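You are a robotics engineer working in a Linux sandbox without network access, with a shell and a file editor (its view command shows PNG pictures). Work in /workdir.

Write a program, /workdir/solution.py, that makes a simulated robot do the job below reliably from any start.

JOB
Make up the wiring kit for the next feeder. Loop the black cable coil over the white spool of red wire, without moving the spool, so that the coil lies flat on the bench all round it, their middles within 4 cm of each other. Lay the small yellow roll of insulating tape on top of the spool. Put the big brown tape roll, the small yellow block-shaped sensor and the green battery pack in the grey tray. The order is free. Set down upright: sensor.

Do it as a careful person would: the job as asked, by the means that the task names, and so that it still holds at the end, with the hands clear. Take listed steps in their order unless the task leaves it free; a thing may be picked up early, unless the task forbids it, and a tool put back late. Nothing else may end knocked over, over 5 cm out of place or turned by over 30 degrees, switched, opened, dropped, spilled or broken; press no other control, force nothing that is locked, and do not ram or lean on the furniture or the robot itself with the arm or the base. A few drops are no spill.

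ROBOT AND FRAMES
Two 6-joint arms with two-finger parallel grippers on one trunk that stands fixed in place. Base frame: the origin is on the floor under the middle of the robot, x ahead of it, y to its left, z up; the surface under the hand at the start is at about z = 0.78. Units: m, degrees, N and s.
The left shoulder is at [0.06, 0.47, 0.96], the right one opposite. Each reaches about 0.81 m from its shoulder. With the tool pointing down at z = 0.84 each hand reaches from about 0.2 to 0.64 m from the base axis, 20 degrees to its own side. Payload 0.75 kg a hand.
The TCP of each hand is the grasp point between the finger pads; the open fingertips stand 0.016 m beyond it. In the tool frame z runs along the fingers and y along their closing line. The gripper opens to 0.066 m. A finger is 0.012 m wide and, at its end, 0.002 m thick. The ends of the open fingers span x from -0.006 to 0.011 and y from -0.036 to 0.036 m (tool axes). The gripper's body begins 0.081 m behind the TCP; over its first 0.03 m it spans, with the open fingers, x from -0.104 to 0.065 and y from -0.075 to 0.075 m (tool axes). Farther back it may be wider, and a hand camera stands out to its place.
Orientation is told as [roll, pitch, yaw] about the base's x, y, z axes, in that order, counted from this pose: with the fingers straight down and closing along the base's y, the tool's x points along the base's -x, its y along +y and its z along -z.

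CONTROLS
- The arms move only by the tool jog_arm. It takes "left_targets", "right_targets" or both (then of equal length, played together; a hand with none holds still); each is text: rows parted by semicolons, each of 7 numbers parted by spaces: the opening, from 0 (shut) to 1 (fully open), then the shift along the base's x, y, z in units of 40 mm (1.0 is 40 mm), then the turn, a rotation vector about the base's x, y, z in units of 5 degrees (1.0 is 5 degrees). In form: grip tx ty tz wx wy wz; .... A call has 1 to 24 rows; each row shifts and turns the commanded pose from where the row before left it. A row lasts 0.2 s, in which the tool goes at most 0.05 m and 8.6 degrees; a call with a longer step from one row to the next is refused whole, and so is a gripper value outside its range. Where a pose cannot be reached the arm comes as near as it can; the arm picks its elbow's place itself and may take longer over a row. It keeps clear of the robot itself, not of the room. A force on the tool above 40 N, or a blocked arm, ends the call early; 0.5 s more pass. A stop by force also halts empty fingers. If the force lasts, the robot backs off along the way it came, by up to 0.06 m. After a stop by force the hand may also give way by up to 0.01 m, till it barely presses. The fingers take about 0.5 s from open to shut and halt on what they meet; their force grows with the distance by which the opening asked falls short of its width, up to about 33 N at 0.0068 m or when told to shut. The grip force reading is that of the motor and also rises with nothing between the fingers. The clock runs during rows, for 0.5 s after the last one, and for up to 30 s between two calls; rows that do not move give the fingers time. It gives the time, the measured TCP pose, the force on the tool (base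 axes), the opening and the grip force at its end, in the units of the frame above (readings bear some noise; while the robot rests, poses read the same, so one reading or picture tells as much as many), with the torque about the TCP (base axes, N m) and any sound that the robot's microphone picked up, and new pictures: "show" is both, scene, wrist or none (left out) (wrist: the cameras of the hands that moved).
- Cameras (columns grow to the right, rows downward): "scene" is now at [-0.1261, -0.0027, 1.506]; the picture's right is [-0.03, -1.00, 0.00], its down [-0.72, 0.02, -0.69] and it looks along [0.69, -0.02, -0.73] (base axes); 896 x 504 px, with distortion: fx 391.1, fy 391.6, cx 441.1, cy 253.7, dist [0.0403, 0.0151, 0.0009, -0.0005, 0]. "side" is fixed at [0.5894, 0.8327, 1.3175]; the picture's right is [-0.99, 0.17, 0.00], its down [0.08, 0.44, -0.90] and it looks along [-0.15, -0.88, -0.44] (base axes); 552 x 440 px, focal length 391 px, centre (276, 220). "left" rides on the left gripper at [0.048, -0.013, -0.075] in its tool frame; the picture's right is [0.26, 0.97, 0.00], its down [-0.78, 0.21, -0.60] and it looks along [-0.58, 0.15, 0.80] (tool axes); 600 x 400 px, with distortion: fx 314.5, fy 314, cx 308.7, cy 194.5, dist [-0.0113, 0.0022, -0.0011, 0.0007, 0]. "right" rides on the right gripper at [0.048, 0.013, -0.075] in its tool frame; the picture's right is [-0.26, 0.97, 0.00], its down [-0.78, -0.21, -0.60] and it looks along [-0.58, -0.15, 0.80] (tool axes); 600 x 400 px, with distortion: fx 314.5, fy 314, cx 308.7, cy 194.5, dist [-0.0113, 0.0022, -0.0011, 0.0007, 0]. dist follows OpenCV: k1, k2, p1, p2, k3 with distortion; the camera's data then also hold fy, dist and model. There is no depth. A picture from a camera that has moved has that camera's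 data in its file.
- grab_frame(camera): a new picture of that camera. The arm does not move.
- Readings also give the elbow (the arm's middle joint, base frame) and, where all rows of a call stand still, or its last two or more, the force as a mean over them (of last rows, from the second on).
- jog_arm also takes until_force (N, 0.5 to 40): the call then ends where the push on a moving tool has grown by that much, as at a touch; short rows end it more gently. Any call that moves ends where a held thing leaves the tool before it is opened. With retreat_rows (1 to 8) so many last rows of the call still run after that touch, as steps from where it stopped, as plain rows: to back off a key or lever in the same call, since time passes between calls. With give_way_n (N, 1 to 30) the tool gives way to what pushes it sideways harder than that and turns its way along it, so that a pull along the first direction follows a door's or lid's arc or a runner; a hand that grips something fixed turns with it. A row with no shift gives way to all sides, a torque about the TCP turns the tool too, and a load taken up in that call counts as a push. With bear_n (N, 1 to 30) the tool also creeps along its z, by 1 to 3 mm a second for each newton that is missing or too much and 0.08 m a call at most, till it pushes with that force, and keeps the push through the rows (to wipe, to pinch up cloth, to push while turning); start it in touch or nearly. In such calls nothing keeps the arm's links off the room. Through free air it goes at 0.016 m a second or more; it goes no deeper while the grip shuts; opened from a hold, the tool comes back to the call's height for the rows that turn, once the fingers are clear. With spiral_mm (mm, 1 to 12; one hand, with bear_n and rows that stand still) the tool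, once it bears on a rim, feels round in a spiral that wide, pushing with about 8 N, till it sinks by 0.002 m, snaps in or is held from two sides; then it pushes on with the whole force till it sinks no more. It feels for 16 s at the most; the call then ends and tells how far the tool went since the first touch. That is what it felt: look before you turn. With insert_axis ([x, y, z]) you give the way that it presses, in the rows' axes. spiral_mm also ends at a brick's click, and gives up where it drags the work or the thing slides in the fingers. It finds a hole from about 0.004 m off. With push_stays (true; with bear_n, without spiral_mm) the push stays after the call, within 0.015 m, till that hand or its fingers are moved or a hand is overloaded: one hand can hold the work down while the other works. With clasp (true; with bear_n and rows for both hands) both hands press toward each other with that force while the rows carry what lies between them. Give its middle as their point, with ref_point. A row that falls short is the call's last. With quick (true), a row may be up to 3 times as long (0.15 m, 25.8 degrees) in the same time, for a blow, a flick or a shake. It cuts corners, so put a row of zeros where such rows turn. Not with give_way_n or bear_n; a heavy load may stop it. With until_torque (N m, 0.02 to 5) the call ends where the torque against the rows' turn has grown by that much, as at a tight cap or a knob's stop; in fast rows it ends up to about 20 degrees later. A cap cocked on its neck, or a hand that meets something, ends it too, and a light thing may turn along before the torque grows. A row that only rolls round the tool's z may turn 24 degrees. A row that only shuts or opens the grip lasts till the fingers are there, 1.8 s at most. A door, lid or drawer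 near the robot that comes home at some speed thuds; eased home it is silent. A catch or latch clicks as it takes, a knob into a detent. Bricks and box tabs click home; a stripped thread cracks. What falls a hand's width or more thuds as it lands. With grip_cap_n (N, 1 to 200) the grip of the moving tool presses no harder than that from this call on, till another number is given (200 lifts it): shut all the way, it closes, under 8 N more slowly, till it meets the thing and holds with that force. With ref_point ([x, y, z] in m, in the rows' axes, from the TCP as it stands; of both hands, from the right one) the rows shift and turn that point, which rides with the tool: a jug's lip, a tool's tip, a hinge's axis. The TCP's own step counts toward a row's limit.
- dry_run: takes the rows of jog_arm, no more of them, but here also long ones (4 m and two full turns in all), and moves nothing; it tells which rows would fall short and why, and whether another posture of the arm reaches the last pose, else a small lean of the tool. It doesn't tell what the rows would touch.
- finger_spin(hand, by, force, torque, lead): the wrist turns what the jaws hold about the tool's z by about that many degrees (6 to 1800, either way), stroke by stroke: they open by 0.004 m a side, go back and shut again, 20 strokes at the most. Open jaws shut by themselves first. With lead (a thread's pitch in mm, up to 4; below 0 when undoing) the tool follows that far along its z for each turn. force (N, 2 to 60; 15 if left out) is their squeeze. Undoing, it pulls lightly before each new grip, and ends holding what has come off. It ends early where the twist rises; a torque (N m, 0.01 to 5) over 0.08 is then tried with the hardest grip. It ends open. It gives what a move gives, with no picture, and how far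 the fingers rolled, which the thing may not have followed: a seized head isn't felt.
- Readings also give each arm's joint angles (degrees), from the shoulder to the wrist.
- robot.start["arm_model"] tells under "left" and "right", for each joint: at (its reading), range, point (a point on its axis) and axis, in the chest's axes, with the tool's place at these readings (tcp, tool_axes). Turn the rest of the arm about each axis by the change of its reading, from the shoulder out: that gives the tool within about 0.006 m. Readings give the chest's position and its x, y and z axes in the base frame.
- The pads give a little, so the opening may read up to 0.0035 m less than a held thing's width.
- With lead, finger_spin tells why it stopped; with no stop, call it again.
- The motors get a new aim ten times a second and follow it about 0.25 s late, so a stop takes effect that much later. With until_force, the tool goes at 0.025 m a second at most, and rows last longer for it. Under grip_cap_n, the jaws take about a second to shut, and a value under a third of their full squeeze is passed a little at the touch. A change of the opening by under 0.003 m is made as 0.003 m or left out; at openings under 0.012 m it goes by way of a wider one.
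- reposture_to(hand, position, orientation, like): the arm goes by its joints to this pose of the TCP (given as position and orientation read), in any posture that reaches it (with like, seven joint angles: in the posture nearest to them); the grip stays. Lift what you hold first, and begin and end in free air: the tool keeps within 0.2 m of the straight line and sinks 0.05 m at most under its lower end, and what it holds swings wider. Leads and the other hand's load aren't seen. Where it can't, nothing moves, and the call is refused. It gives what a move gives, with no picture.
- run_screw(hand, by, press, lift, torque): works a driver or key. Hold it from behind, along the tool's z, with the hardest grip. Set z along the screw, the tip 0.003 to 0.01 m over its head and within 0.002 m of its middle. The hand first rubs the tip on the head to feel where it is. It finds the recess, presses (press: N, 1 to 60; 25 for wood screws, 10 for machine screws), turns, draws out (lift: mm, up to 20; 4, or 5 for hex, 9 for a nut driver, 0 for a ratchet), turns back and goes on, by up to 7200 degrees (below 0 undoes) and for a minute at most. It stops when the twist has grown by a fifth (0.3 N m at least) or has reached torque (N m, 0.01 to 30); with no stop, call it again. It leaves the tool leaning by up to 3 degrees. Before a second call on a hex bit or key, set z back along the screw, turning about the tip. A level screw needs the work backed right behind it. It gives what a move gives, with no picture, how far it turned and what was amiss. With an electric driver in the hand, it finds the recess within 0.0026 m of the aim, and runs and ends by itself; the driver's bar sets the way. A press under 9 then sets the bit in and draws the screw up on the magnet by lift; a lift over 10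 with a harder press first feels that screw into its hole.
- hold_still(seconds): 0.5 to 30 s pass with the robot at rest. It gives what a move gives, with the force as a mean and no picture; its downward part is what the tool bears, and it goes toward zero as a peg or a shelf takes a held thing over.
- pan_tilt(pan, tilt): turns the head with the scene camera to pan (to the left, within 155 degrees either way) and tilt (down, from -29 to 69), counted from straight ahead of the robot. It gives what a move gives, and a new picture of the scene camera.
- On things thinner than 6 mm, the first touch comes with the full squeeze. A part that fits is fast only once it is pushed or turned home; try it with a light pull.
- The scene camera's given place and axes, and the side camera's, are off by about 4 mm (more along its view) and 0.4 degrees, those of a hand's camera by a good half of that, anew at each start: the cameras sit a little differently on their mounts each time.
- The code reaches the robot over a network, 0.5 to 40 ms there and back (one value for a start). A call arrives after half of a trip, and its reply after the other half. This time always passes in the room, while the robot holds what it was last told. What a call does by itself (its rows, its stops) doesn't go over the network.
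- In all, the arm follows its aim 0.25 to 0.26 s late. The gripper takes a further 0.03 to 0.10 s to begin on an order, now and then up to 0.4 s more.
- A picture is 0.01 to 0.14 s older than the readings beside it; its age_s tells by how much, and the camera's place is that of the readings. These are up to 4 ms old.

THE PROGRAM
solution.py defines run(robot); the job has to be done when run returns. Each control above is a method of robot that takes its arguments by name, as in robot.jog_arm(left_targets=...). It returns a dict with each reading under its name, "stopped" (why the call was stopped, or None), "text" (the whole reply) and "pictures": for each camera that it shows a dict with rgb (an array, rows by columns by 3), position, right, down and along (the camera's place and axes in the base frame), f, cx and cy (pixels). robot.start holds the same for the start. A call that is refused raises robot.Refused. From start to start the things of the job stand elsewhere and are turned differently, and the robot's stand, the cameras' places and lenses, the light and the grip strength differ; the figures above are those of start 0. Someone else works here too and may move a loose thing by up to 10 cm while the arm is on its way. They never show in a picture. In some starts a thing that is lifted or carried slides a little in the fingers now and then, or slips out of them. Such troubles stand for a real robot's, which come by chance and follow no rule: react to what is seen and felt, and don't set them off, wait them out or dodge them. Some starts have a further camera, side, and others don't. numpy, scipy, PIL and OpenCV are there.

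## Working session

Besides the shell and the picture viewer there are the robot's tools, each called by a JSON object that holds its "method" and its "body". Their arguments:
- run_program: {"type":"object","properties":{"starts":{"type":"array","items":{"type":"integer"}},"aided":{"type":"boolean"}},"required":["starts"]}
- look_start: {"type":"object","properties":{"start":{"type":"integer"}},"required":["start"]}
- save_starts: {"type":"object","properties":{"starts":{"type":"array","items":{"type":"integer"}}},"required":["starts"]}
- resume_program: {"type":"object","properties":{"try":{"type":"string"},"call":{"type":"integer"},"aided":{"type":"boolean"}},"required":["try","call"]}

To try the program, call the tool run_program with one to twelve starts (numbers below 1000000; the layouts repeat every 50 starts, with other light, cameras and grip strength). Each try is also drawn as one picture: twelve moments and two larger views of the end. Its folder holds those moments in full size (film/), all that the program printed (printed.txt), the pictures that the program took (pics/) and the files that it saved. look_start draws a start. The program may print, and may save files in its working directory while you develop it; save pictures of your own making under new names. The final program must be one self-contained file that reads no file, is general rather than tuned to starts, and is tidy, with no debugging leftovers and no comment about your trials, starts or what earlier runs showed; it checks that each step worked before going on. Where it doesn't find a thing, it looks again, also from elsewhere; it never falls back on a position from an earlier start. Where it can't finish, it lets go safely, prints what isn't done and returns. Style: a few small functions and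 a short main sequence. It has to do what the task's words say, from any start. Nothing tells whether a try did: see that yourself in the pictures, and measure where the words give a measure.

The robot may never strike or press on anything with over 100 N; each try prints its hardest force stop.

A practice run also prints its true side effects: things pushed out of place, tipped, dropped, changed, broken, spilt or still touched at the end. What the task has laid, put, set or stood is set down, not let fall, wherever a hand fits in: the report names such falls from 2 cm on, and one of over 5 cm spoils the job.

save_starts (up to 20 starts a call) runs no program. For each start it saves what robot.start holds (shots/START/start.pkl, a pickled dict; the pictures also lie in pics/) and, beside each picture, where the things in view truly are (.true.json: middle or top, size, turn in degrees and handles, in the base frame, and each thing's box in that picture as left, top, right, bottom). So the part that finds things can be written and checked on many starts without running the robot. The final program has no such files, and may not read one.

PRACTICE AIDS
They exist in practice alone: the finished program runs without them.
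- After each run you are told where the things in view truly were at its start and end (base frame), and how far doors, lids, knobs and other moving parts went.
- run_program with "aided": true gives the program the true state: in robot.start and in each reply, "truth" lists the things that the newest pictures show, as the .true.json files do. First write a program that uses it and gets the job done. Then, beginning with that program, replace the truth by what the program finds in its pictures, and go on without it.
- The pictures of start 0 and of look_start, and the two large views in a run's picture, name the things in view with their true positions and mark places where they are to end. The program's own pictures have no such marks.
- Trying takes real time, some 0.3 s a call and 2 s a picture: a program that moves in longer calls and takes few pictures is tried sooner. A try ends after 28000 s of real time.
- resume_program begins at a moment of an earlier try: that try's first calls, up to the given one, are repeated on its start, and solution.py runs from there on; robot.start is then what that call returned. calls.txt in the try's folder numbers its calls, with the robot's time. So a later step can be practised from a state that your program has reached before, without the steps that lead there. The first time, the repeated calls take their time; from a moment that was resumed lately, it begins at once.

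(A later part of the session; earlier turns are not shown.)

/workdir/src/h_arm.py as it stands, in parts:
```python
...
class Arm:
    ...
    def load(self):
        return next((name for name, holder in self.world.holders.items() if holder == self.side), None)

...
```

{"method": "run_program", "body": {"starts": [40,41,42,43,44,45,46,47,48,49]}}

```text
start 40: the program ran to its end; ended at 374 s after 176 calls; force stops 0; side effects: none; picture: runs/037_start40/film.png
truly, at the start (base frame, m): tied cable coil middle [0.349, -0.338, 0.805], turned -69.0 degrees; assembly bench near end top [0.6, -0.2, 0.78], turned 180.0 degrees; insulating tape middle [0.266, -0.124, 0.789], turned -136.0 degrees; wire spool middle [0.415, -0.064, 0.812], turned 180.0 degrees; tape roll middle [0.377, 0.15, 0.804], turned 87.0 degrees; parts tray top [0.571, 0.135, 0.784], turned 116.0 degrees; new photo sensor middle [0.355, 0.343, 0.797], turned 143.0 degrees; driver battery middle [0.486, 0.363, 0.804], turned -126.0 degrees; parts tray middle [0.571, 0.135, 0.795], turned 116.0 degrees; rubber stamp middle [0.4, 0.45, 0.819], turned 180.0 degrees
truly, at the end (base frame, m): tied cable coil middle [0.418, -0.065, 0.805], turned -30.0 degrees; assembly bench near end top [0.6, -0.2, 0.78], turned 180.0 degrees; insulating tape middle [0.417, -0.063, 0.853], turned -151.0 degrees; wire spool middle [0.416, -0.063, 0.812], turned 180.0 degrees; tape roll middle [0.584, 0.098, 0.807], turned 86.0 degrees; parts tray top [0.571, 0.135, 0.784], turned 116.0 degrees; new photo sensor middle [0.511, 0.162, 0.8], turned 116.0 degrees; driver battery middle [0.56, 0.19, 0.807], turned -169.0 degrees; test feeder plug middle [0.4, -0.6, 0.828], turned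 180.0 degrees; rubber stamp middle [0.4, 0.45, 0.819], turned 180.0 degrees; ink pad middle [0.36, 0.62, 0.788], turned 180.0 degrees; test feeder outfeed shaft middle [0.454, -0.827, 0.896], turned to 0.0 degrees (shut 0.0, open 360.0); test feeder outfeed shaft middle [0.489, -0.827, 0.913], turned to 0.0 degrees (shut 0.0, open 360.0); test feeder outfeed shaft middle [0.525, -0.827, 0.931], turned to 0.0 degrees (shut 0.0, open 360.0); test feeder outfeed shaft middle [0.561, -0.827, 0.949], turned to 0.0 degrees (shut 0.0, open 360.0); test feeder gate middle [0.574, -0.827, 1.171], slid to 0.0037 (shut 0.0, open 0.008)
truly, parts that move: test feeder outfeed shaft turns from 0 (shut) to 360 (open) degrees: 0 at the start, 0 to 0 on the way, 0 at the end; test feeder outfeed shaft turns from 0 (shut) to 360 (open) degrees: 0 at the start, 0 to 0 on the way, 0 at the end; test feeder outfeed shaft turns from 0 (shut) to 360 (open) degrees: 0 at the start, 0 to 0 on the way, 0 at the end; test feeder outfeed shaft turns from 0 (shut) to 360 (open) degrees: 0 at the start, 0 to 0 on the way, 0 at the end; test feeder gate knob turns from 0 (shut) to 180 (open) degrees: 90 at the start, 90 to 90 on the way, 90 at the end; test feeder gate slides from 0 (shut) to 8 (open) mm: 3.7 at the start, 3.7 to 3.7 on the way, 3.7 at the end; test feeder outfeed shaft turns from 0 (shut) to 360 (open) degrees: 0 at the start, 0 to 0 on the way, 0 at the end; test feeder outfeed shaft turns from 0 (shut) to 360 (open) degrees: 0 at the start, 0 to 0 on the way, 0 at the end
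The kit is made up.

start 41: the program ran to its end; ended at 413 s after 202 calls; force stops 0; side effects: none; picture: runs/037_start41/film.png
truly, at the start (base frame, m): tied cable coil middle [0.45, -0.32, 0.805], turned -180.0 degrees; assembly bench near end top [0.65, -0.15, 0.78], turned -180.0 degrees; insulating tape middle [0.322, -0.106, 0.789], turned -165.0 degrees; wire spool middle [0.461, -0.125, 0.812], turned -180.0 degrees; tape roll middle [0.422, 0.093, 0.804], turned 101.0 degrees; parts tray top [0.61, 0.07, 0.784], turned 82.0 degrees; new photo sensor middle [0.28, 0.355, 0.797], turned -62.0 degrees; driver battery middle [0.329, 0.44, 0.804], turned -56.0 degrees; parts tray middle [0.61, 0.07, 0.795], turned 82.0 degrees; rubber stamp middle [0.45, 0.5, 0.819], turned -180.0 degrees
truly, at the end (base frame, m): tied cable coil middle [0.46, -0.128, 0.805], turned -150.0 degrees; assembly bench near end top [0.65, -0.15, 0.78], turned -180.0 degrees; insulating tape middle [0.463, -0.124, 0.853], turned -177.0 degrees; wire spool middle [0.461, -0.125, 0.812], turned -180.0 degrees; tape roll middle [0.605, 0.031, 0.807], turned 107.0 degrees; parts tray top [0.61, 0.07, 0.784], turned 82.0 degrees; new photo sensor middle [0.58, 0.126, 0.8], turned 80.0 degrees; driver battery middle [0.637, 0.115, 0.807], turned -38.0 degrees; test feeder plug middle [0.45, -0.55, 0.828], turned -180.0 degrees; rubber stamp middle [0.45, 0.5, 0.819], turned -180.0 degrees; ink pad middle [0.41, 0.67, 0.788], turned -180.0 degrees; test feeder outfeed shaft middle [0.504, -0.777, 0.896], turned to 0.0 degrees (shut 0.0, open 360.0); test feeder outfeed shaft middle [0.539, -0.777, 0.913], turned to 0.0 degrees (shut 0.0, open 360.0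); test feeder outfeed shaft middle [0.576, -0.777, 0.931], turned to 0.0 degrees (shut 0.0, open 360.0); test feeder gate knob middle [0.601, -0.808, 1.138], turned to 90.0 degrees (shut 0.0, open 180.0); test feeder outfeed shaft middle [0.611, -0.777, 0.949], turned to 0.0 degrees (shut 0.0, open 360.0)
truly, parts that move: test feeder outfeed shaft turns from 0 (shut) to 360 (open) degrees: 0 at the start, 0 to 0 on the way, 0 at the end; test feeder outfeed shaft turns from 0 (shut) to 360 (open) degrees: 0 at the start, 0 to 0 on the way, 0 at the end; test feeder outfeed shaft turns from 0 (shut) to 360 (open) degrees: 0 at the start, 0 to 0 on the way, 0 at the end; test feeder gate knob turns from 0 (shut) to 180 (open) degrees: 90 at the start, 90 to 90 on the way, 90 at the end; test feeder gate slides from 0 (shut) to 8 (open) mm: 3.7 at the start, 3.7 to 3.7 on the way, 3.7 at the end; test feeder outfeed shaft turns from 0 (shut) to 360 (open) degrees: 0 at the start, 0 to 0 on the way, 0 at the end; test feeder outfeed shaft turns from 0 (shut) to 360 (open) degrees: 0 at the start, 0 to 0 on the way, 0 at the end; test feeder outfeed shaft turns from 0 (shut) to 360 (open) degrees: 0 at the start, 0 to 0 on the way, 0 at the end
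The kit is made up.

start 42: the program ran to its end; ended at 457 s after 220 calls; force stops 0; side effects: none; picture: runs/037_start42/film.png
truly, at the start (base frame, m): tied cable coil middle [0.4, -0.27, 0.805], turned 180.0 degrees; assembly bench near end top [0.6, -0.1, 0.78], turned 180.0 degrees; insulating tape middle [0.287, 0.021, 0.789], turned -13.0 degrees; wire spool middle [0.411, -0.081, 0.812], turned 180.0 degrees; tape roll middle [0.392, 0.214, 0.804], turned -89.0 degrees; parts tray top [0.614, 0.107, 0.784], turned 117.0 degrees; new photo sensor middle [0.347, 0.384, 0.797], turned -153.0 degrees; driver battery middle [0.457, 0.4, 0.804], turned -28.0 degrees; rubber stamp middle [0.4, 0.55, 0.819], turned 180.0 degrees; parts tray middle [0.614, 0.107, 0.795], turned 117.0 degrees; pliers middle [0.649, 0.457, 0.788], turned 180.0 degrees
truly, at the end (base frame, m): tied cable coil middle [0.415, -0.086, 0.805], turned -137.0 degrees; assembly bench near end top [0.6, -0.1, 0.78], turned 180.0 degrees; insulating tape middle [0.413, -0.08, 0.853], turned -27.0 degrees; wire spool middle [0.411, -0.081, 0.812], turned 180.0 degrees; tape roll middle [0.617, 0.082, 0.807], turned -145.0 degrees; parts tray top [0.593, 0.117, 0.784], turned 112.0 degrees; new photo sensor middle [0.533, 0.15, 0.8], turned 111.0 degrees; driver battery middle [0.585, 0.171, 0.807], turned -8.0 degrees; test feeder plug middle [0.4, -0.5, 0.828], turned 180.0 degrees; rubber stamp middle [0.4, 0.55, 0.819], turned 180.0 degrees; test feeder outfeed shaft middle [0.454, -0.727, 0.896], turned to 0.0 degrees (shut 0.0, open 360.0); test feeder outfeed shaft middle [0.489, -0.727, 0.913], turned to 0.0 degrees (shut 0.0, open 360.0); test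 feeder outfeed shaft middle [0.525, -0.727, 0.931], turned to 0.0 degrees (shut 0.0, open 360.0); test feeder gate knob middle [0.55, -0.758, 1.138], turned to 90.0 degrees (shut 0.0, open 180.0); test feeder outfeed shaft middle [0.561, -0.727, 0.949], turned to 0.0 degrees (shut 0.0, open 360.0); test feeder gate middle [0.574, -0.727, 1.171], slid to 0.0037 (shut 0.0, open 0.008)
truly, parts that move: test feeder outfeed shaft turns from 0 (shut) to 360 (open) degrees: 0 at the start, 0 to 0 on the way, 0 at the end; test feeder outfeed shaft turns from 0 (shut) to 360 (open) degrees: 0 at the start, 0 to 0 on the way, 0 at the end; test feeder outfeed shaft turns from 0 (shut) to 360 (open) degrees: 0 at the start, 0 to 0 on the way, 0 at the end; test feeder gate knob turns from 0 (shut) to 180 (open) degrees: 90 at the start, 90 to 90 on the way, 90 at the end; test feeder outfeed shaft turns from 0 (shut) to 360 (open) degrees: 0 at the start, 0 to 0 on the way, 0 at the end; test feeder gate slides from 0 (shut) to 8 (open) mm: 3.7 at the start, 3.7 to 3.7 on the way, 3.7 at the end; test feeder outfeed shaft turns from 0 (shut) to 360 (open) degrees: 0 at the start, 0 to 0 on the way, 0 at the end; test feeder outfeed shaft turns from 0 (shut) to 360 (open) degrees: 0 at the start, 0 to 0 on the way, 0 at the end
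Setback: the roll is not where it was (moved)
The kit is made up.

start 43: the program ran to its end; ended at 388 s after 188 calls; force stops 0; side effects: none; picture: runs/037_start43/film.png
truly, at the start (base frame, m): tied cable coil middle [0.354, -0.334, 0.805], turned 3.0 degrees; assembly bench near end top [0.65, -0.15, 0.78], turned 180.0 degrees; insulating tape middle [0.338, -0.135, 0.789], turned -168.0 degrees; wire spool middle [0.472, -0.11, 0.812], turned 180.0 degrees; tape roll middle [0.419, 0.174, 0.804], turned -50.0 degrees; parts tray top [0.619, 0.169, 0.784], turned -65.0 degrees; new photo sensor middle [0.274, 0.18, 0.797], turned 56.0 degrees; driver battery middle [0.523, 0.43, 0.804], turned 163.0 degrees; rubber stamp middle [0.45, 0.5, 0.819], turned 180.0 degrees; parts tray middle [0.619, 0.169, 0.795], turned -65.0 degrees; pliers middle [0.699, 0.407, 0.788], turned 180.0 degrees; test record pad middle [0.67, 0.55, 0.783], turned 180.0 degrees; ink pad middle [0.41, 0.67, 0.788], turned 180.0 degrees
truly, at the end (base frame, m): tied cable coil middle [0.473, -0.114, 0.805], turned -42.0 degrees; assembly bench near end top [0.65, -0.15, 0.78], turned 180.0 degrees; insulating tape middle [0.472, -0.11, 0.853], turned 177.0 degrees; wire spool middle [0.472, -0.11, 0.812], turned 180.0 degrees; tape roll middle [0.636, 0.133, 0.807], turned -56.0 degrees; parts tray top [0.619, 0.169, 0.784], turned -65.0 degrees; new photo sensor middle [0.56, 0.196, 0.8], turned 114.0 degrees; driver battery middle [0.611, 0.225, 0.807], turned -170.0 degrees; test feeder plug middle [0.45, -0.55, 0.828], turned 180.0 degrees; rubber stamp middle [0.45, 0.5, 0.819], turned 180.0 degrees; ink pad middle [0.41, 0.67, 0.788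], turned 180.0 degrees; test feeder outfeed shaft middle [0.504, -0.777, 0.896], turned to 0.0 degrees (shut 0.0, open 360.0); test feeder outfeed shaft middle [0.539, -0.777, 0.913], turned to 0.0 degrees (shut 0.0, open 360.0); test feeder outfeed shaft middle [0.575, -0.777, 0.931], turned to 0.0 degrees (shut 0.0, open 360.0); test feeder gate knob middle [0.6, -0.808, 1.138], turned to 90.0 degrees (shut 0.0, open 180.0); test feeder outfeed shaft middle [0.611, -0.777, 0.949], turned to 0.0 degrees (shut 0.0, open 360.0)
truly, parts that move: test feeder outfeed shaft turns from 0 (shut) to 360 (open) degrees: 0 at the start, 0 to 0 on the way, 0 at the end; test feeder outfeed shaft turns from 0 (shut) to 360 (open) degrees: 0 at the start, 0 to 0 on the way, 0 at the end; test feeder gate knob turns from 0 (shut) to 180 (open) degrees: 90 at the start, 90 to 90 on the way, 90 at the end; test feeder gate slides from 0 (shut) to 8 (open) mm: 3.7 at the start, 3.7 to 3.7 on the way, 3.7 at the end; test feeder outfeed shaft turns from 0 (shut) to 360 (open) degrees: 0 at the start, 0 to 0 on the way, 0 at the end; test feeder outfeed shaft turns from 0 (shut) to 360 (open) degrees: 0 at the start, 0 to 0 on the way, 0 at the end; test feeder outfeed shaft turns from 0 (shut) to 360 (open) degrees: 0 at the start, 0 to 0 on the way, 0 at the end; test feeder outfeed shaft turns from 0 (shut) to 360 (open) degrees: 0 at the start, 0 to 0 on the way, 0 at the end
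The kit is made up.

start 44: the program ran to its end; ended at 359 s after 169 calls; force stops 0; side effects: none; picture: runs/037_start44/film.png
truly, at the start (base frame, m): tied cable coil middle [0.453, -0.415, 0.805], turned 103.0 degrees; assembly bench near end top [0.6, -0.25, 0.78], turned 180.0 degrees; insulating tape middle [0.298, -0.12, 0.789], turned 157.0 degrees; wire spool middle [0.493, -0.165, 0.812], turned 180.0 degrees; tape roll middle [0.247, 0.148, 0.804], turned -139.0 degrees; parts tray top [0.549, 0.069, 0.784], turned 78.0 degrees; new photo sensor middle [0.395, 0.211, 0.797], turned -76.0 degrees; driver battery middle [0.407, 0.316, 0.804], turned -14.0 degrees; parts tray middle [0.549, 0.069, 0.795], turned 78.0 degrees; rubber stamp middle [0.4, 0.4, 0.819], turned 180.0 degrees
truly, at the end (base frame, m): tied cable coil middle [0.488, -0.169, 0.805], turned 134.0 degrees; assembly bench near end top [0.6, -0.25, 0.78], turned 180.0 degrees; insulating tape middle [0.494, -0.163, 0.853], turned 142.0 degrees; wire spool middle [0.493, -0.165, 0.812], turned 180.0 degrees; tape roll middle [0.536, 0.034, 0.807], turned -71.0 degrees; parts tray top [0.549, 0.069, 0.784], turned 78.0 degrees; new photo sensor middle [0.516, 0.121, 0.8], turned -102.0 degrees; driver battery middle [0.575, 0.117, 0.807], turned -42.0 degrees; test feeder plug middle [0.4, -0.65, 0.828], turned 180.0 degrees; ink pad middle [0.36, 0.57, 0.788], turned 180.0 degrees; rubber stamp middle [0.4, 0.4, 0.819], turned 180.0 degrees; test feeder outfeed shaft middle [0.454, -0.877, 0.896], turned to 0.0 degrees (shut 0.0, open 360.0); test feeder outfeed shaft middle [0.489, -0.877, 0.913], turned to 0.0 degrees (shut 0.0, open 360.0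); test feeder outfeed shaft middle [0.525, -0.877, 0.931], turned to 0.0 degrees (shut 0.0, open 360.0); test feeder outfeed shaft middle [0.561, -0.877, 0.949], turned to 0.0 degrees (shut 0.0, open 360.0); test feeder gate middle [0.574, -0.877, 1.171], slid to 0.0037 (shut 0.0, open 0.008)
truly, parts that move: test feeder outfeed shaft turns from 0 (shut) to 360 (open) degrees: 0 at the start, 0 to 0 on the way, 0 at the end; test feeder gate slides from 0 (shut) to 8 (open) mm: 3.7 at the start, 3.7 to 3.7 on the way, 3.7 at the end; test feeder gate knob turns from 0 (shut) to 180 (open) degrees: 90 at the start, 90 to 90 on the way, 90 at the end; test feeder outfeed shaft turns from 0 (shut) to 360 (open) degrees: 0 at the start, 0 to 0 on the way, 0 at the end; test feeder outfeed shaft turns from 0 (shut) to 360 (open) degrees: 0 at the start, 0 to 0 on the way, 0 at the end; test feeder outfeed shaft turns from 0 (shut) to 360 (open) degrees: 0 at the start, 0 to 0 on the way, 0 at the end; test feeder outfeed shaft turns from 0 (shut) to 360 (open) degrees: 0 at the start, 0 to 0 on the way, 0 at the end; test feeder outfeed shaft turns from 0 (shut) to 360 (open) degrees: 0 at the start, 0 to 0 on the way, 0 at the end
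The kit is made up.

start 45: the program ran to its end; ended at 456 s after 221 calls; force stops 0; side effects: none; picture: runs/037_start45/film.png
truly, at the start (base frame, m): tied cable coil middle [0.4, -0.37, 0.805], turned 180.0 degrees; assembly bench near end top [0.6, -0.2, 0.78], turned 180.0 degrees; insulating tape middle [0.268, -0.164, 0.789], turned 135.0 degrees; wire spool middle [0.433, -0.187, 0.812], turned 180.0 degrees; tape roll middle [0.247, 0.043, 0.804], turned 70.0 degrees; parts tray top [0.521, 0.066, 0.784], turned -72.0 degrees; new photo sensor middle [0.247, 0.303, 0.797], turned -16.0 degrees; driver battery middle [0.509, 0.327, 0.804], turned 114.0 degrees; parts tray middle [0.521, 0.066, 0.795], turned -72.0 degrees; rubber stamp middle [0.4, 0.45, 0.819], turned 180.0 degrees
truly, at the end (base frame, m): tied cable coil middle [0.436, -0.191, 0.805], turned 180.0 degrees; assembly bench near end top [0.6, -0.2, 0.78], turned 180.0 degrees; insulating tape middle [0.432, -0.186, 0.853], turned 119.0 degrees; wire spool middle [0.433, -0.187, 0.812], turned 180.0 degrees; tape roll middle [0.526, 0.032, 0.807], turned 160.0 degrees; parts tray top [0.521, 0.066, 0.784], turned -72.0 degrees; new photo sensor middle [0.464, 0.098, 0.8], turned -72.0 degrees; driver battery middle [0.519, 0.124, 0.807], turned 3.0 degrees; test feeder plug middle [0.4, -0.6, 0.828], turned 180.0 degrees; rubber stamp middle [0.4, 0.45, 0.819], turned 180.0 degrees; ink pad middle [0.36, 0.62, 0.788], turned 180.0 degrees; test feeder outfeed shaft middle [0.454, -0.827, 0.896], turned to 0.0 degrees (shut 0.0, open 360.0); test feeder outfeed shaft middle [0.489, -0.827, 0.913], turned to 0.0 degrees (shut 0.0, open 360.0); test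 feeder outfeed shaft middle [0.525, -0.827, 0.931], turned to 0.0 degrees (shut 0.0, open 360.0); test feeder outfeed shaft middle [0.561, -0.827, 0.949], turned to 0.0 degrees (shut 0.0, open 360.0); test feeder gate middle [0.574, -0.827, 1.171], slid to 0.0037 (shut 0.0, open 0.008)
truly, parts that move: test feeder outfeed shaft turns from 0 (shut) to 360 (open) degrees: 0 at the start, 0 to 0 on the way, 0 at the end; test feeder gate knob turns from 0 (shut) to 180 (open) degrees: 90 at the start, 90 to 90 on the way, 90 at the end; test feeder gate slides from 0 (shut) to 8 (open) mm: 3.7 at the start, 3.7 to 3.7 on the way, 3.7 at the end; test feeder outfeed shaft turns from 0 (shut) to 360 (open) degrees: 0 at the start, 0 to 0 on the way, 0 at the end; test feeder outfeed shaft turns from 0 (shut) to 360 (open) degrees: 0 at the start, 0 to 0 on the way, 0 at the end; test feeder outfeed shaft turns from 0 (shut) to 360 (open) degrees: 0 at the start, 0 to 0 on the way, 0 at the end; test feeder outfeed shaft turns from 0 (shut) to 360 (open) degrees: 0 at the start, 0 to 0 on the way, 0 at the end; test feeder outfeed shaft turns from 0 (shut) to 360 (open) degrees: 0 at the start, 0 to 0 on the way, 0 at the end
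Setback: the roll is not where it was (moved)
Setback: the battery slid in the fingers
The kit is made up.

start 46: the program ran to its end; ended at 468 s after 225 calls; force stops 0; side effects: none; picture: runs/037_start46/film.png
truly, at the start (base frame, m): tied cable coil middle [0.373, -0.325, 0.805], turned -172.0 degrees; assembly bench near end top [0.6, -0.15, 0.78], turned -180.0 degrees; insulating tape middle [0.259, -0.069, 0.789], turned -89.0 degrees; wire spool middle [0.365, -0.054, 0.812], turned -180.0 degrees; tape roll middle [0.349, 0.18, 0.804], turned -161.0 degrees; parts tray top [0.583, 0.219, 0.784], turned -141.0 degrees; new photo sensor middle [0.315, 0.383, 0.797], turned 67.0 degrees; driver battery middle [0.401, 0.429, 0.804], turned -40.0 degrees; rubber stamp middle [0.4, 0.5, 0.819], turned -180.0 degrees; parts tray middle [0.583, 0.219, 0.795], turned -141.0 degrees; pliers middle [0.649, 0.408, 0.788], turned 180.0 degrees
truly, at the end (base frame, m): tied cable coil middle [0.365, -0.057, 0.805], turned -178.0 degrees; assembly bench near end top [0.6, -0.15, 0.78], turned -180.0 degrees; insulating tape middle [0.366, -0.052, 0.853], turned -106.0 degrees; wire spool middle [0.365, -0.054, 0.812], turned -180.0 degrees; tape roll middle [0.61, 0.244, 0.807], turned -136.0 degrees; parts tray top [0.583, 0.219, 0.784], turned -141.0 degrees; new photo sensor middle [0.517, 0.219, 0.8], turned 39.0 degrees; driver battery middle [0.549, 0.17, 0.807], turned 144.0 degrees; test feeder plug middle [0.4, -0.55, 0.828], turned -180.0 degrees; rubber stamp middle [0.4, 0.5, 0.819], turned -180.0 degrees; ink pad middle [0.36, 0.67, 0.788], turned -180.0 degrees; test feeder outfeed shaft middle [0.454, -0.777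, 0.896], turned to 0.0 degrees (shut 0.0, open 360.0); test feeder outfeed shaft middle [0.489, -0.777, 0.913], turned to 0.0 degrees (shut 0.0, open 360.0); test feeder outfeed shaft middle [0.526, -0.777, 0.931], turned to 0.0 degrees (shut 0.0, open 360.0); test feeder outfeed shaft middle [0.561, -0.777, 0.949], turned to 0.0 degrees (shut 0.0, open 360.0); test feeder gate middle [0.574, -0.777, 1.171], slid to 0.0037 (shut 0.0, open 0.008)
truly, parts that move: test feeder outfeed shaft turns from 0 (shut) to 360 (open) degrees: 0 at the start, 0 to 0 on the way, 0 at the end; test feeder outfeed shaft turns from 0 (shut) to 360 (open) degrees: 0 at the start, 0 to 0 on the way, 0 at the end; test feeder outfeed shaft turns from 0 (shut) to 360 (open) degrees: 0 at the start, 0 to 0 on the way, 0 at the end; test feeder outfeed shaft turns from 0 (shut) to 360 (open) degrees: 0 at the start, 0 to 0 on the way, 0 at the end; test feeder gate knob turns from 0 (shut) to 180 (open) degrees: 90 at the start, 90 to 90 on the way, 90 at the end; test feeder gate slides from 0 (shut) to 8 (open) mm: 3.7 at the start, 3.7 to 3.7 on the way, 3.7 at the end; test feeder outfeed shaft turns from 0 (shut) to 360 (open) degrees: 0 at the start, 0 to 0 on the way, 0 at the end
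Setback: the right arm stopped: stopped in row 10 (right hand): the held thing left the tool; the commanded pose is now the measured one
Setback: the battery slid in the fingers
The kit is made up.

start 47: the program ran to its end; ended at 372 s after 177 calls; force stops 0; side effects: none; picture: runs/037_start47/film.png
truly, at the start (base frame, m): tied cable coil middle [0.363, -0.404, 0.805], turned -7.0 degrees; assembly bench near end top [0.6, -0.25, 0.78], turned -180.0 degrees; insulating tape middle [0.316, -0.134, 0.789], turned -170.0 degrees; wire spool middle [0.54, -0.167, 0.812], turned -180.0 degrees; tape roll middle [0.266, 0.113, 0.804], turned -5.0 degrees; parts tray top [0.545, 0.122, 0.784], turned 81.0 degrees; new photo sensor middle [0.394, 0.1, 0.797], turned -115.0 degrees; driver battery middle [0.494, 0.333, 0.804], turned -20.0 degrees; parts tray middle [0.545, 0.122, 0.795], turned 81.0 degrees; rubber stamp middle [0.4, 0.4, 0.819], turned -180.0 degrees
truly, at the end (base frame, m): tied cable coil middle [0.538, -0.17, 0.805], turned 13.0 degrees; assembly bench near end top [0.6, -0.25, 0.78], turned -180.0 degrees; insulating tape middle [0.54, -0.167, 0.853], turned 164.0 degrees; wire spool middle [0.54, -0.167, 0.812], turned 180.0 degrees; tape roll middle [0.536, 0.086, 0.807], turned 19.0 degrees; parts tray top [0.545, 0.122, 0.784], turned 81.0 degrees; new photo sensor middle [0.511, 0.175, 0.8], turned -99.0 degrees; driver battery middle [0.569, 0.175, 0.807], turned -23.0 degrees; test feeder plug middle [0.4, -0.65, 0.828], turned -180.0 degrees; ink pad middle [0.36, 0.57, 0.788], turned -180.0 degrees; rubber stamp middle [0.4, 0.4, 0.819], turned -180.0 degrees; test feeder outfeed shaft middle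 [0.454, -0.877, 0.896], turned to 0.0 degrees (shut 0.0, open 360.0); test feeder outfeed shaft middle [0.489, -0.877, 0.913], turned to 0.0 degrees (shut 0.0, open 360.0); test feeder outfeed shaft middle [0.526, -0.877, 0.931], turned to 0.0 degrees (shut 0.0, open 360.0); test record pad middle [0.62, 0.59, 0.783], turned -180.0 degrees; test feeder outfeed shaft middle [0.561, -0.877, 0.949], turned to 0.0 degrees (shut 0.0, open 360.0)
truly, parts that move: test feeder outfeed shaft turns from 0 (shut) to 360 (open) degrees: 0 at the start, 0 to 0 on the way, 0 at the end; test feeder outfeed shaft turns from 0 (shut) to 360 (open) degrees: 0 at the start, 0 to 0 on the way, 0 at the end; test feeder outfeed shaft turns from 0 (shut) to 360 (open) degrees: 0 at the start, 0 to 0 on the way, 0 at the end; test feeder outfeed shaft turns from 0 (shut) to 360 (open) degrees: 0 at the start, 0 to 0 on the way, 0 at the end; test feeder gate slides from 0 (shut) to 8 (open) mm: 3.7 at the start, 3.7 to 3.7 on the way, 3.7 at the end; test feeder outfeed shaft turns from 0 (shut) to 360 (open) degrees: 0 at the start, 0 to 0 on the way, 0 at the end; test feeder gate knob turns from 0 (shut) to 180 (open) degrees: 90 at the start, 90 to 90 on the way, 90 at the end
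The kit is made up.

start 48: the program ran to its end; ended at 393 s after 186 calls; force stops 0; side effects: none; picture: runs/037_start48/film.png
truly, at the start (base frame, m): tied cable coil middle [0.387, -0.346, 0.805], turned -89.0 degrees; assembly bench near end top [0.6, -0.2, 0.78], turned -180.0 degrees; insulating tape middle [0.262, -0.124, 0.789], turned -85.0 degrees; wire spool middle [0.371, -0.121, 0.812], turned -180.0 degrees; tape roll middle [0.336, 0.147, 0.804], turned 153.0 degrees; parts tray top [0.561, 0.144, 0.784], turned 123.0 degrees; new photo sensor middle [0.245, 0.327, 0.797], turned 109.0 degrees; driver battery middle [0.334, 0.32, 0.804], turned 109.0 degrees; rubber stamp middle [0.4, 0.45, 0.819], turned -180.0 degrees; parts tray middle [0.561, 0.144, 0.795], turned 123.0 degrees; pliers middle [0.649, 0.358, 0.788], turned 180.0 degrees; test record pad middle [0.62, 0.5, 0.783], turned -180.0 degrees
truly, at the end (base frame, m): tied cable coil middle [0.376, -0.122, 0.805], turned -46.0 degrees; assembly bench near end top [0.6, -0.2, 0.78], turned -180.0 degrees; insulating tape middle [0.371, -0.121, 0.853], turned -102.0 degrees; wire spool middle [0.371, -0.121, 0.812], turned -180.0 degrees; tape roll middle [0.575, 0.115, 0.807], turned 173.0 degrees; parts tray top [0.561, 0.144, 0.784], turned 123.0 degrees; new photo sensor middle [0.496, 0.167, 0.8], turned 122.0 degrees; driver battery middle [0.547, 0.205, 0.807], turned 32.0 degrees; test feeder plug middle [0.4, -0.6, 0.828], turned -180.0 degrees; rubber stamp middle [0.4, 0.45, 0.819], turned -180.0 degrees; ink pad middle [0.36, 0.62, 0.788], turned -180.0 degrees; test feeder outfeed shaft middle [0.454, -0.827, 0.896], turned to 0.0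 degrees (shut 0.0, open 360.0); test feeder outfeed shaft middle [0.489, -0.827, 0.913], turned to 0.0 degrees (shut 0.0, open 360.0); test feeder outfeed shaft middle [0.526, -0.827, 0.931], turned to 0.0 degrees (shut 0.0, open 360.0); test feeder outfeed shaft middle [0.561, -0.827, 0.949], turned to 0.0 degrees (shut 0.0, open 360.0); test feeder gate knob middle [0.551, -0.858, 1.138], turned to 90.0 degrees (shut 0.0, open 180.0)
truly, parts that move: test feeder outfeed shaft turns from 0 (shut) to 360 (open) degrees: 0 at the start, 0 to 0 on the way, 0 at the end; test feeder outfeed shaft turns from 0 (shut) to 360 (open) degrees: 0 at the start, 0 to 0 on the way, 0 at the end; test feeder outfeed shaft turns from 0 (shut) to 360 (open) degrees: 0 at the start, 0 to 0 on the way, 0 at the end; test feeder gate knob turns from 0 (shut) to 180 (open) degrees: 90 at the start, 90 to 90 on the way, 90 at the end; test feeder gate slides from 0 (shut) to 8 (open) mm: 3.7 at the start, 3.7 to 3.7 on the way, 3.7 at the end; test feeder outfeed shaft turns from 0 (shut) to 360 (open) degrees: 0 at the start, 0 to 0 on the way, 0 at the end; test feeder outfeed shaft turns from 0 (shut) to 360 (open) degrees: 0 at the start, 0 to 0 on the way, 0 at the end; test feeder outfeed shaft turns from 0 (shut) to 360 (open) degrees: 0 at the start, 0 to 0 on the way, 0 at the end
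Setback: the left arm stopped: stopped in row 6 (left hand): the held thing left the tool; the commanded pose is now the measured one
The kit is made up.

start 49: the program ran to its end; ended at 370 s after 177 calls; force stops 0; side effects: none; picture: runs/037_start49/film.png
truly, at the start (base frame, m): tied cable coil middle [0.445, -0.341, 0.805], turned 0.0 degrees; assembly bench near end top [0.6, -0.25, 0.78], turned 180.0 degrees; insulating tape middle [0.259, -0.2, 0.789], turned 129.0 degrees; wire spool middle [0.392, -0.148, 0.812], turned 180.0 degrees; tape roll middle [0.259, 0.064, 0.804], turned 10.0 degrees; parts tray top [0.584, 0.141, 0.784], turned 17.0 degrees; new photo sensor middle [0.349, 0.181, 0.797], turned -5.0 degrees; driver battery middle [0.34, 0.283, 0.804], turned -150.0 degrees; parts tray middle [0.584, 0.141, 0.795], turned 17.0 degrees; rubber stamp middle [0.4, 0.4, 0.819], turned 180.0 degrees; pliers middle [0.649, 0.307, 0.788], turned 180.0 degrees
truly, at the end (base frame, m): tied cable coil middle [0.393, -0.153, 0.805], turned -11.0 degrees; assembly bench near end top [0.6, -0.25, 0.78], turned 180.0 degrees; insulating tape middle [0.391, -0.148, 0.853], turned 113.0 degrees; wire spool middle [0.392, -0.148, 0.812], turned 180.0 degrees; tape roll middle [0.621, 0.151, 0.807], turned 110.0 degrees; parts tray top [0.584, 0.141, 0.784], turned 17.0 degrees; new photo sensor middle [0.523, 0.166, 0.8], turned 17.0 degrees; driver battery middle [0.534, 0.109, 0.807], turned -58.0 degrees; test feeder plug middle [0.4, -0.65, 0.828], turned 180.0 degrees; ink pad middle [0.36, 0.57, 0.788], turned 180.0 degrees; rubber stamp middle [0.4, 0.4, 0.819], turned 180.0 degrees; test feeder outfeed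 shaft middle [0.454, -0.877, 0.896], turned to 0.0 degrees (shut 0.0, open 360.0); test feeder outfeed shaft middle [0.489, -0.877, 0.913], turned to 0.0 degrees (shut 0.0, open 360.0); test feeder outfeed shaft middle [0.525, -0.877, 0.931], turned to 0.0 degrees (shut 0.0, open 360.0); test record pad middle [0.62, 0.59, 0.783], turned 180.0 degrees; test record pad middle [0.62, 0.45, 0.783], turned 180.0 degrees
truly, parts that move: test feeder gate slides from 0 (shut) to 8 (open) mm: 3.7 at the start, 3.7 to 3.7 on the way, 3.7 at the end; test feeder gate knob turns from 0 (shut) to 180 (open) degrees: 90 at the start, 90 to 90 on the way, 90 at the end; test feeder outfeed shaft turns from 0 (shut) to 360 (open) degrees: 0 at the start, 0 to 0 on the way, 0 at the end; test feeder outfeed shaft turns from 0 (shut) to 360 (open) degrees: 0 at the start, 0 to 0 on the way, 0 at the end; test feeder outfeed shaft turns from 0 (shut) to 360 (open) degrees: 0 at the start, 0 to 0 on the way, 0 at the end; test feeder outfeed shaft turns from 0 (shut) to 360 (open) degrees: 0 at the start, 0 to 0 on the way, 0 at the end
The kit is made up.
```

```bash
cd /workdir; for d in runs/037_*; do echo "$d: $(cat $d/printed.txt | tr '\n' '|')"; done
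```

```text
runs/037_start40: The kit is made up.|
runs/037_start41: The kit is made up.|
runs/037_start42: Setback: the roll is not where it was (moved)|The kit is made up.|
runs/037_start43: The kit is made up.|
runs/037_start44: The kit is made up.|
runs/037_start45: Setback: the roll is not where it was (moved)|Setback: the battery slid in the fingers|The kit is made up.|
runs/037_start46: Setback: the right arm stopped: stopped in row 10 (right hand): the held thing left the tool; the commanded pose is now the measured one|Setback: the battery slid in the fingers|The kit is made up.|
runs/037_start47: The kit is made up.|
runs/037_start48: Setback: the left arm stopped: stopped in row 6 (left hand): the held thing left the tool; the commanded pose is now the measured one|The kit is made up.|
runs/037_start49: The kit is made up.|
```

```bash
cd /workdir && ls runs/037_start46 runs/037_start46/film | head -40; python3 - <<'E'
import cv2,glob,numpy as np
E={40:((.418,-.065),(.417,-.063),(.416,-.063),(.415,-.064),(.571,.135,116),(.584,.098),(.511,.162,116),(.56,.19,-169)),
41:((.46,-.128),(.463,-.124),(.461,-.125),(.461,-.125),(.61,.07,82),(.605,.031),(.58,.126,80),(.637,.115,-38)),
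42:((.415,-.086),(.413,-.08),(.411,-.081),(.411,-.081),(.593,.117,112),(.617,.082),(.533,.15,111),(.585,.171,-8)),
43:((.473,-.114),(.472,-.11),(.472,-.11),(.472,-.11),(.619,.169,-65),(.636,.133),(.56,.196,114),(.611,.225,-170)),
44:((.488,-.169),(.494,-.163),(.493,-.165),(.493,-.165),(.549,.069,78),(.536,.034),(.516,.121,-102),(.575,.117,-42)),
45:((.436,-.191),(.432,-.186),(.433,-.187),(.433,-.187),(.521,.066,-72),(.526,.032),(.464,.098,-72),(.519,.124,3)),
46:((.365,-.057),(.366,-.052),(.365,-.054),(.365,-.054),(.583,.219,-141),(.61,.244),(.517,.219,39),(.549,.17,144)),
47:((.538,-.17),(.54,-.167),(.54,-.167),(.54,-.167),(.545,.122,81),(.536,.086),(.511,.175,-99),(.569,.175,-23)),
48:((.376,-.122),(.371,-.121),(.371,-.121),(.371,-.121),(.561,.144,123),(.575,.115),(.496,.167,122),(.547,.205,32)),
49:((.393,-.153),(.391,-.148),(.392,-.148),(.392,-.148),(.584,.141,17),(.621,.151),(.523,.166,17),(.534,.109,-58))}
R=lambda a:np.array([[np.cos(np.radians(a)),-np.sin(np.radians(a))],[np.sin(np.radians(a)),np.cos(np.radians(a))]])
for s,(c,t,sp,sp0,tr,ro,se,ba) in E.items():
    d=lambda a,b:round(1000*np.linalg.norm(np.subtract(a,b)))
    loc=lambda p:(np.array(p)-tr[:2])@R(tr[2])
    box=lambda b,h:round(1000*((.097,.067)-np.abs(loc(np.array([[1,1],[1,-1],[-1,1],[-1,-1]])*h@R(b[2]).T+b[:2]))).min())
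    print(s,'coil',d(c,sp),'tape',d(t,sp),'spool moved',d(sp,sp0),'wall gaps',round(1000*((.097,.067)-np.abs(loc(ro))-.05).min()),box(se,(.02,.01)),box(ba,(.035,.0225)))
ims=[]
for s in range(40,50):
    f=sorted(glob.glob(f'runs/037_start{s}/film/*'))
    f=[x for x in f if x.endswith('png') or x.endswith('jpg')]
    if s==40: print(f, [cv2.imread(x).shape for x in f[-3:]])
E
```

```text
runs/037_start46:
calls.txt
film
film.png
pics
printed.txt
solution.py

runs/037_start46/film:
00_0s.png
01_47s.png
02_86s.png
03_135s.png
04_184s.png
05_237s.png
06_284s.png
07_316s.png
08_356s.png
09_400s.png
10_441s.png
11_468s.png
40 coil 3 tape 1 spool moved 1 wall gaps 8 15 12
41 coil 3 tape 2 spool moved 0 wall gaps 8 19 5
42 coil 6 tape 2 spool moved 0 wall gaps 6 13 7
43 coil 4 tape 0 spool moved 0 wall gaps 7 15 11
44 coil 6 tape 2 spool moved 0 wall gaps 10 14 8
45 coil 5 tape 1 spool moved 0 wall gaps 11 13 10
46 coil 3 tape 2 spool moved 0 wall gaps 10 15 9
47 coil 4 tape 0 spool moved 0 wall gaps 10 15 11
48 coil 5 tape 0 spool moved 0 wall gaps 13 15 10
49 coil 5 tape 1 spool moved 0 wall gaps 9 15 9
['runs/037_start40/film/00_0s.png', 'runs/037_start40/film/01_42s.png', 'runs/037_start40/film/02_69s.png', 'runs/037_start40/film/03_96s.png', 'runs/037_start40/film/04_124s.png', 'runs/037_start40/film/05_170s.png', 'runs/037_start40/film/06_222s.png', 'runs/037_start40/film/07_270s.png', 'runs/037_start40/film/08_310s.png', 'runs/037_start40/film/09_332s.png', 'runs/037_start40/film/10_363s.png', 'runs/037_start40/film/11_374s.png'] [(400, 640, 3), (400, 640, 3), (400, 640, 3)]
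```

```bash
cd /workdir && ls runs/037_start46/pics | tail -8; python3 - <<'E'
import cv2,glob,json,numpy as np
tray={40:(.571,.135),41:(.61,.07),42:(.593,.117),43:(.619,.169),44:(.549,.069),45:(.521,.066),46:(.583,.219),47:(.545,.122),48:(.561,.144),49:(.584,.141)}
spool={40:(.416,-.063),41:(.461,-.125),42:(.411,-.081),43:(.472,-.11),44:(.493,-.165),45:(.433,-.187),46:(.365,-.054),47:(.54,-.167),48:(.371,-.121),49:(.392,-.148)}
ims=[]
for s in range(40,50):
    f=sorted(glob.glob(f'runs/037_start{s}/pics/*scene.png'))[-1]; im=cv2.imread(f); j=json.load(open(f[:-3]+'json'))
    def px(p):
        d=np.r_[p,.8]-j['position']; return np.array([j['cx'],j['cy']])+j['f']*np.array([d@j['right'],d@j['down']])/(d@j['along'])
    col=[]
    for p,h in ((tray[s],58),(spool[s],66)):
        c=px(p); k=128/h; t=cv2.warpAffine(im,np.array([[k,0,128-k*c[0]],[0,k,105-k*c[1]]]),(256,210),flags=cv2.INTER_CUBIC)
        col.append(((t/255)**.75*255).astype('uint8'))
    col=np.vstack(col); cv2.putText(col,str(s),(3,16),0,.6,(255,255,255),2); ims.append(col)
cv2.imwrite('v/a.png',np.vstack([np.hstack(ims[:5]),np.hstack(ims[5:])]))
E
```

```text
232_scene.json
232_scene.png
241_left.json
241_left.png
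241_scene.json
241_scene.png
243_scene.json
243_scene.png
```

View /workdir/v/a.png

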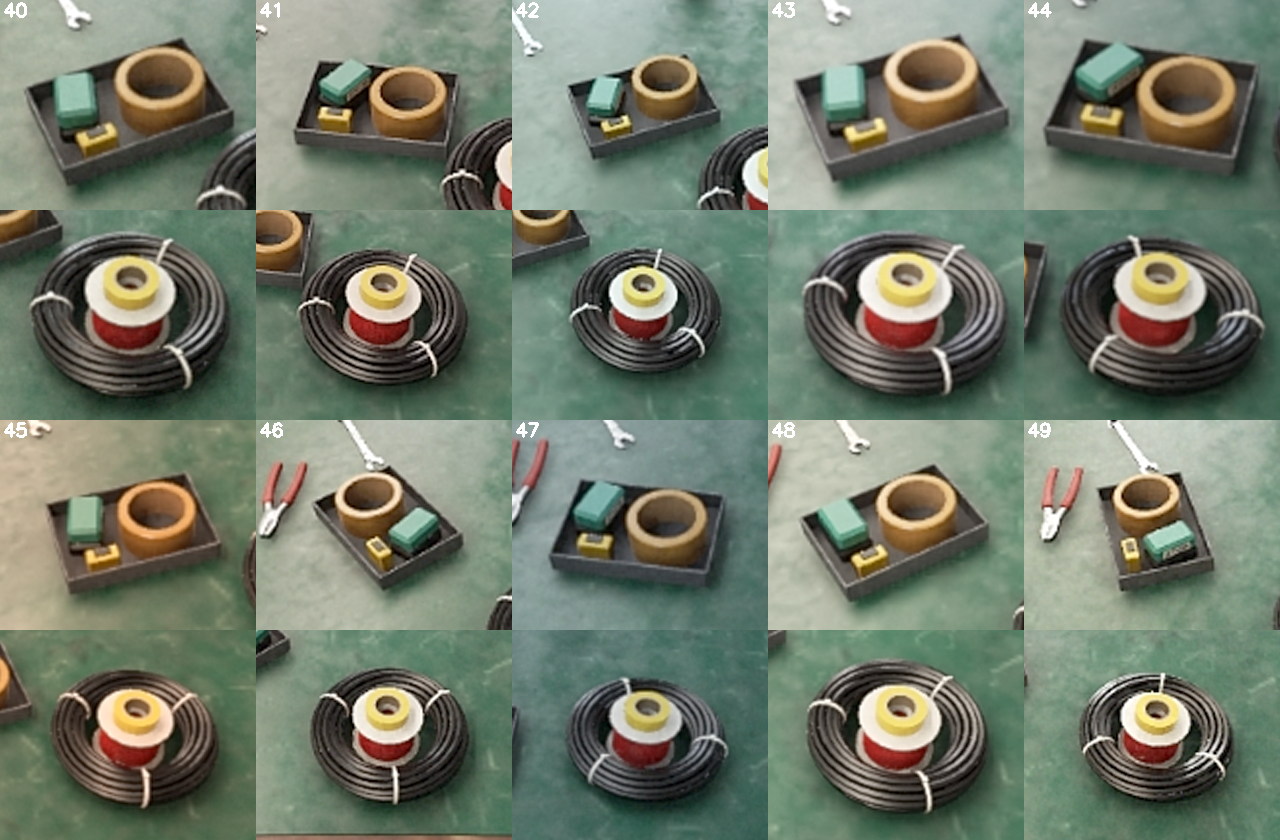

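View /workdir/runs/037_start46/film.png

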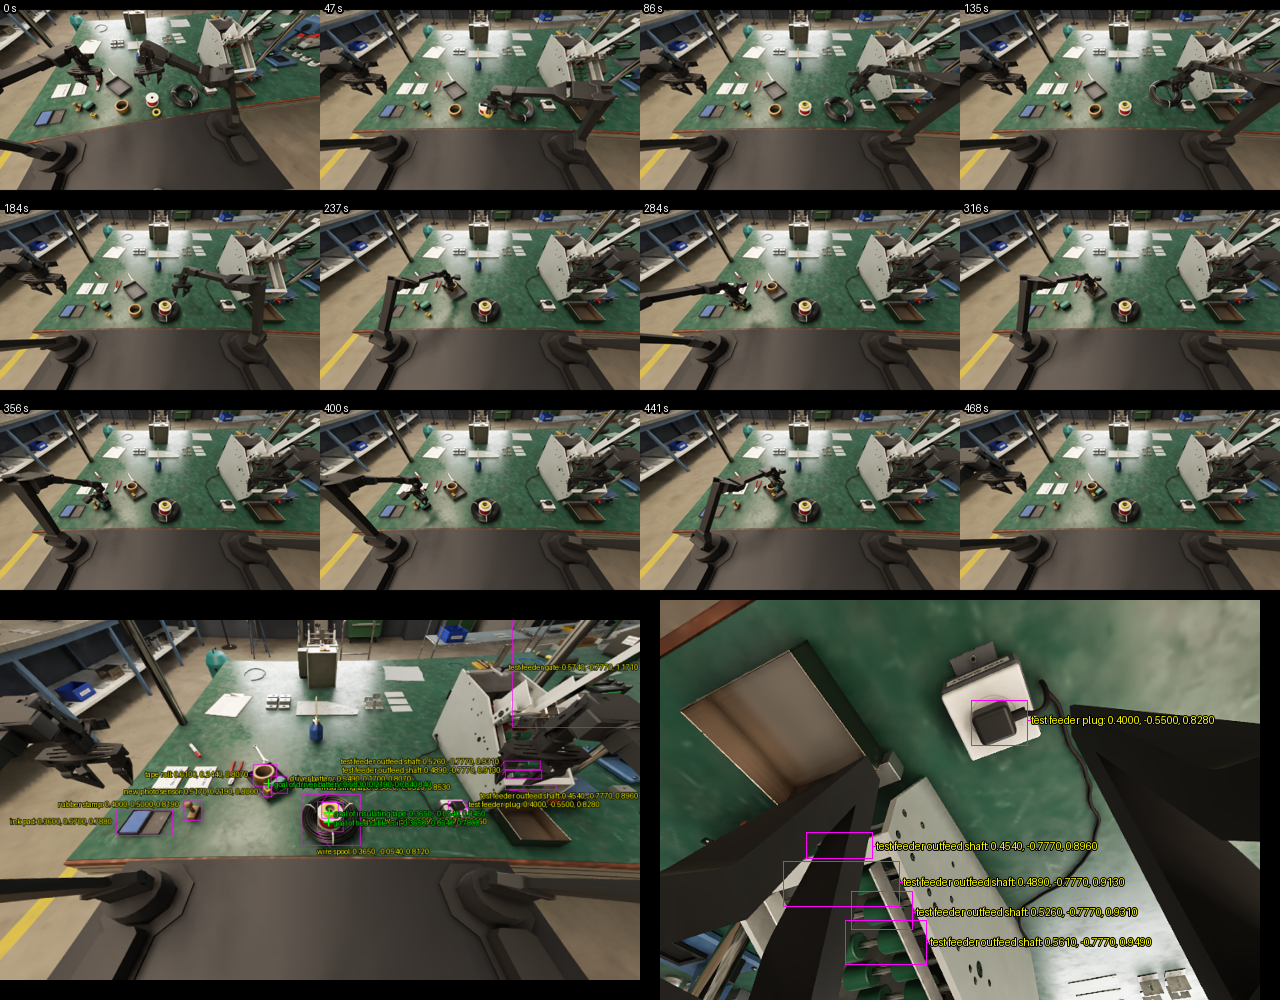

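```bash
cd /workdir && for s in 46 48; do grep -n pan_tilt runs/037_start$s/calls.txt | tr '\n' ';'; echo; done; python3 - <<'E'
import cv2,glob,os,numpy as np
rows=[]
for s in (46,48):
    P=sorted(glob.glob(f'runs/037_start{s}/pics/*scene.png'))
    alone=[p for p in P if not glob.glob(p.replace('scene','left')) and not glob.glob(p.replace('scene','right'))]
    print(s,[os.path.basename(p) for p in alone])
    k=P.index(alone[1]); row=[]
    for p in P[k-2:k+1]:
        im=cv2.imread(p); h,w=im.shape[:2]; t=cv2.resize(im[int(h*.2):int(h*.8),int(w*.22):int(w*.78)],(480,290)); cv2.putText(t,f'{s} '+os.path.basename(p),(3,14),0,.5,(255,255,255),1); row.append(t)
    rows.append(np.hstack(row))
cv2.imwrite('v/a.png',np.vstack(rows))
E
cmp solution.py runs/037_start46/solution.py && echo same
```

```text
3:3 10.1 s pan_tilt;46:46 111.0 s pan_tilt;225:225 468.5 s pan_tilt;
3:3 9.7 s pan_tilt;147:147 313.0 s pan_tilt;186:186 393.3 s pan_tilt;
46 ['004_scene.png', '055_scene.png', '243_scene.png']
48 ['004_scene.png', '161_scene.png', '200_scene.png']
same
```

View /workdir/v/a.png

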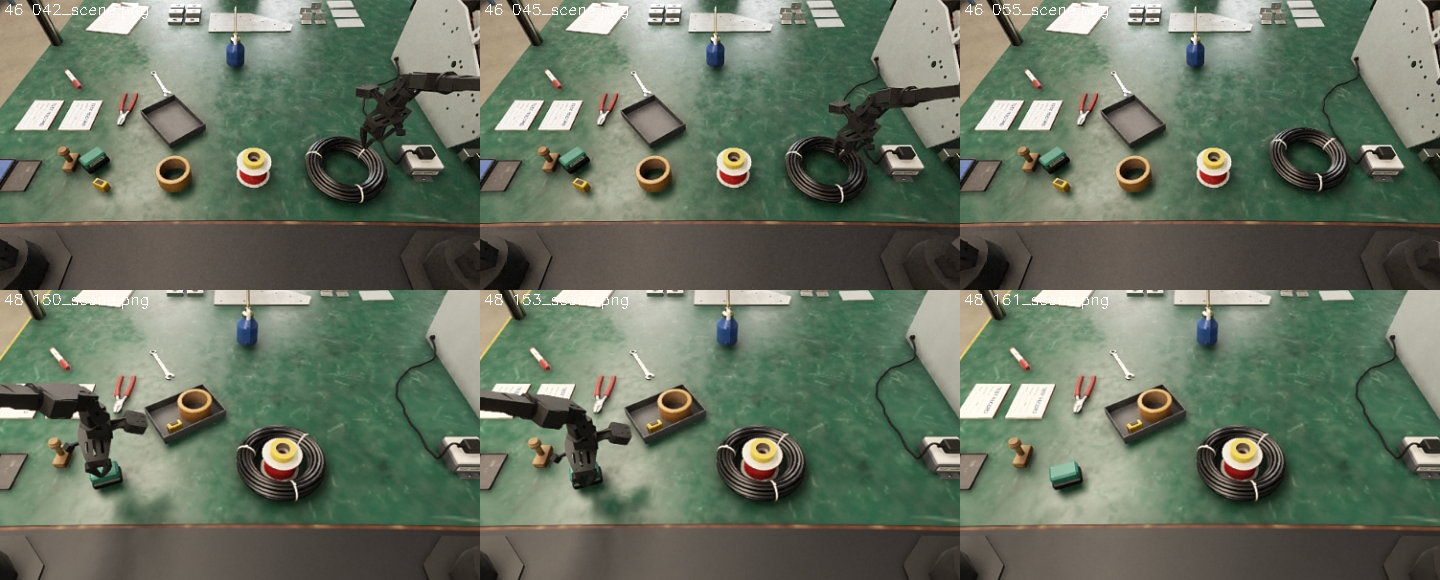

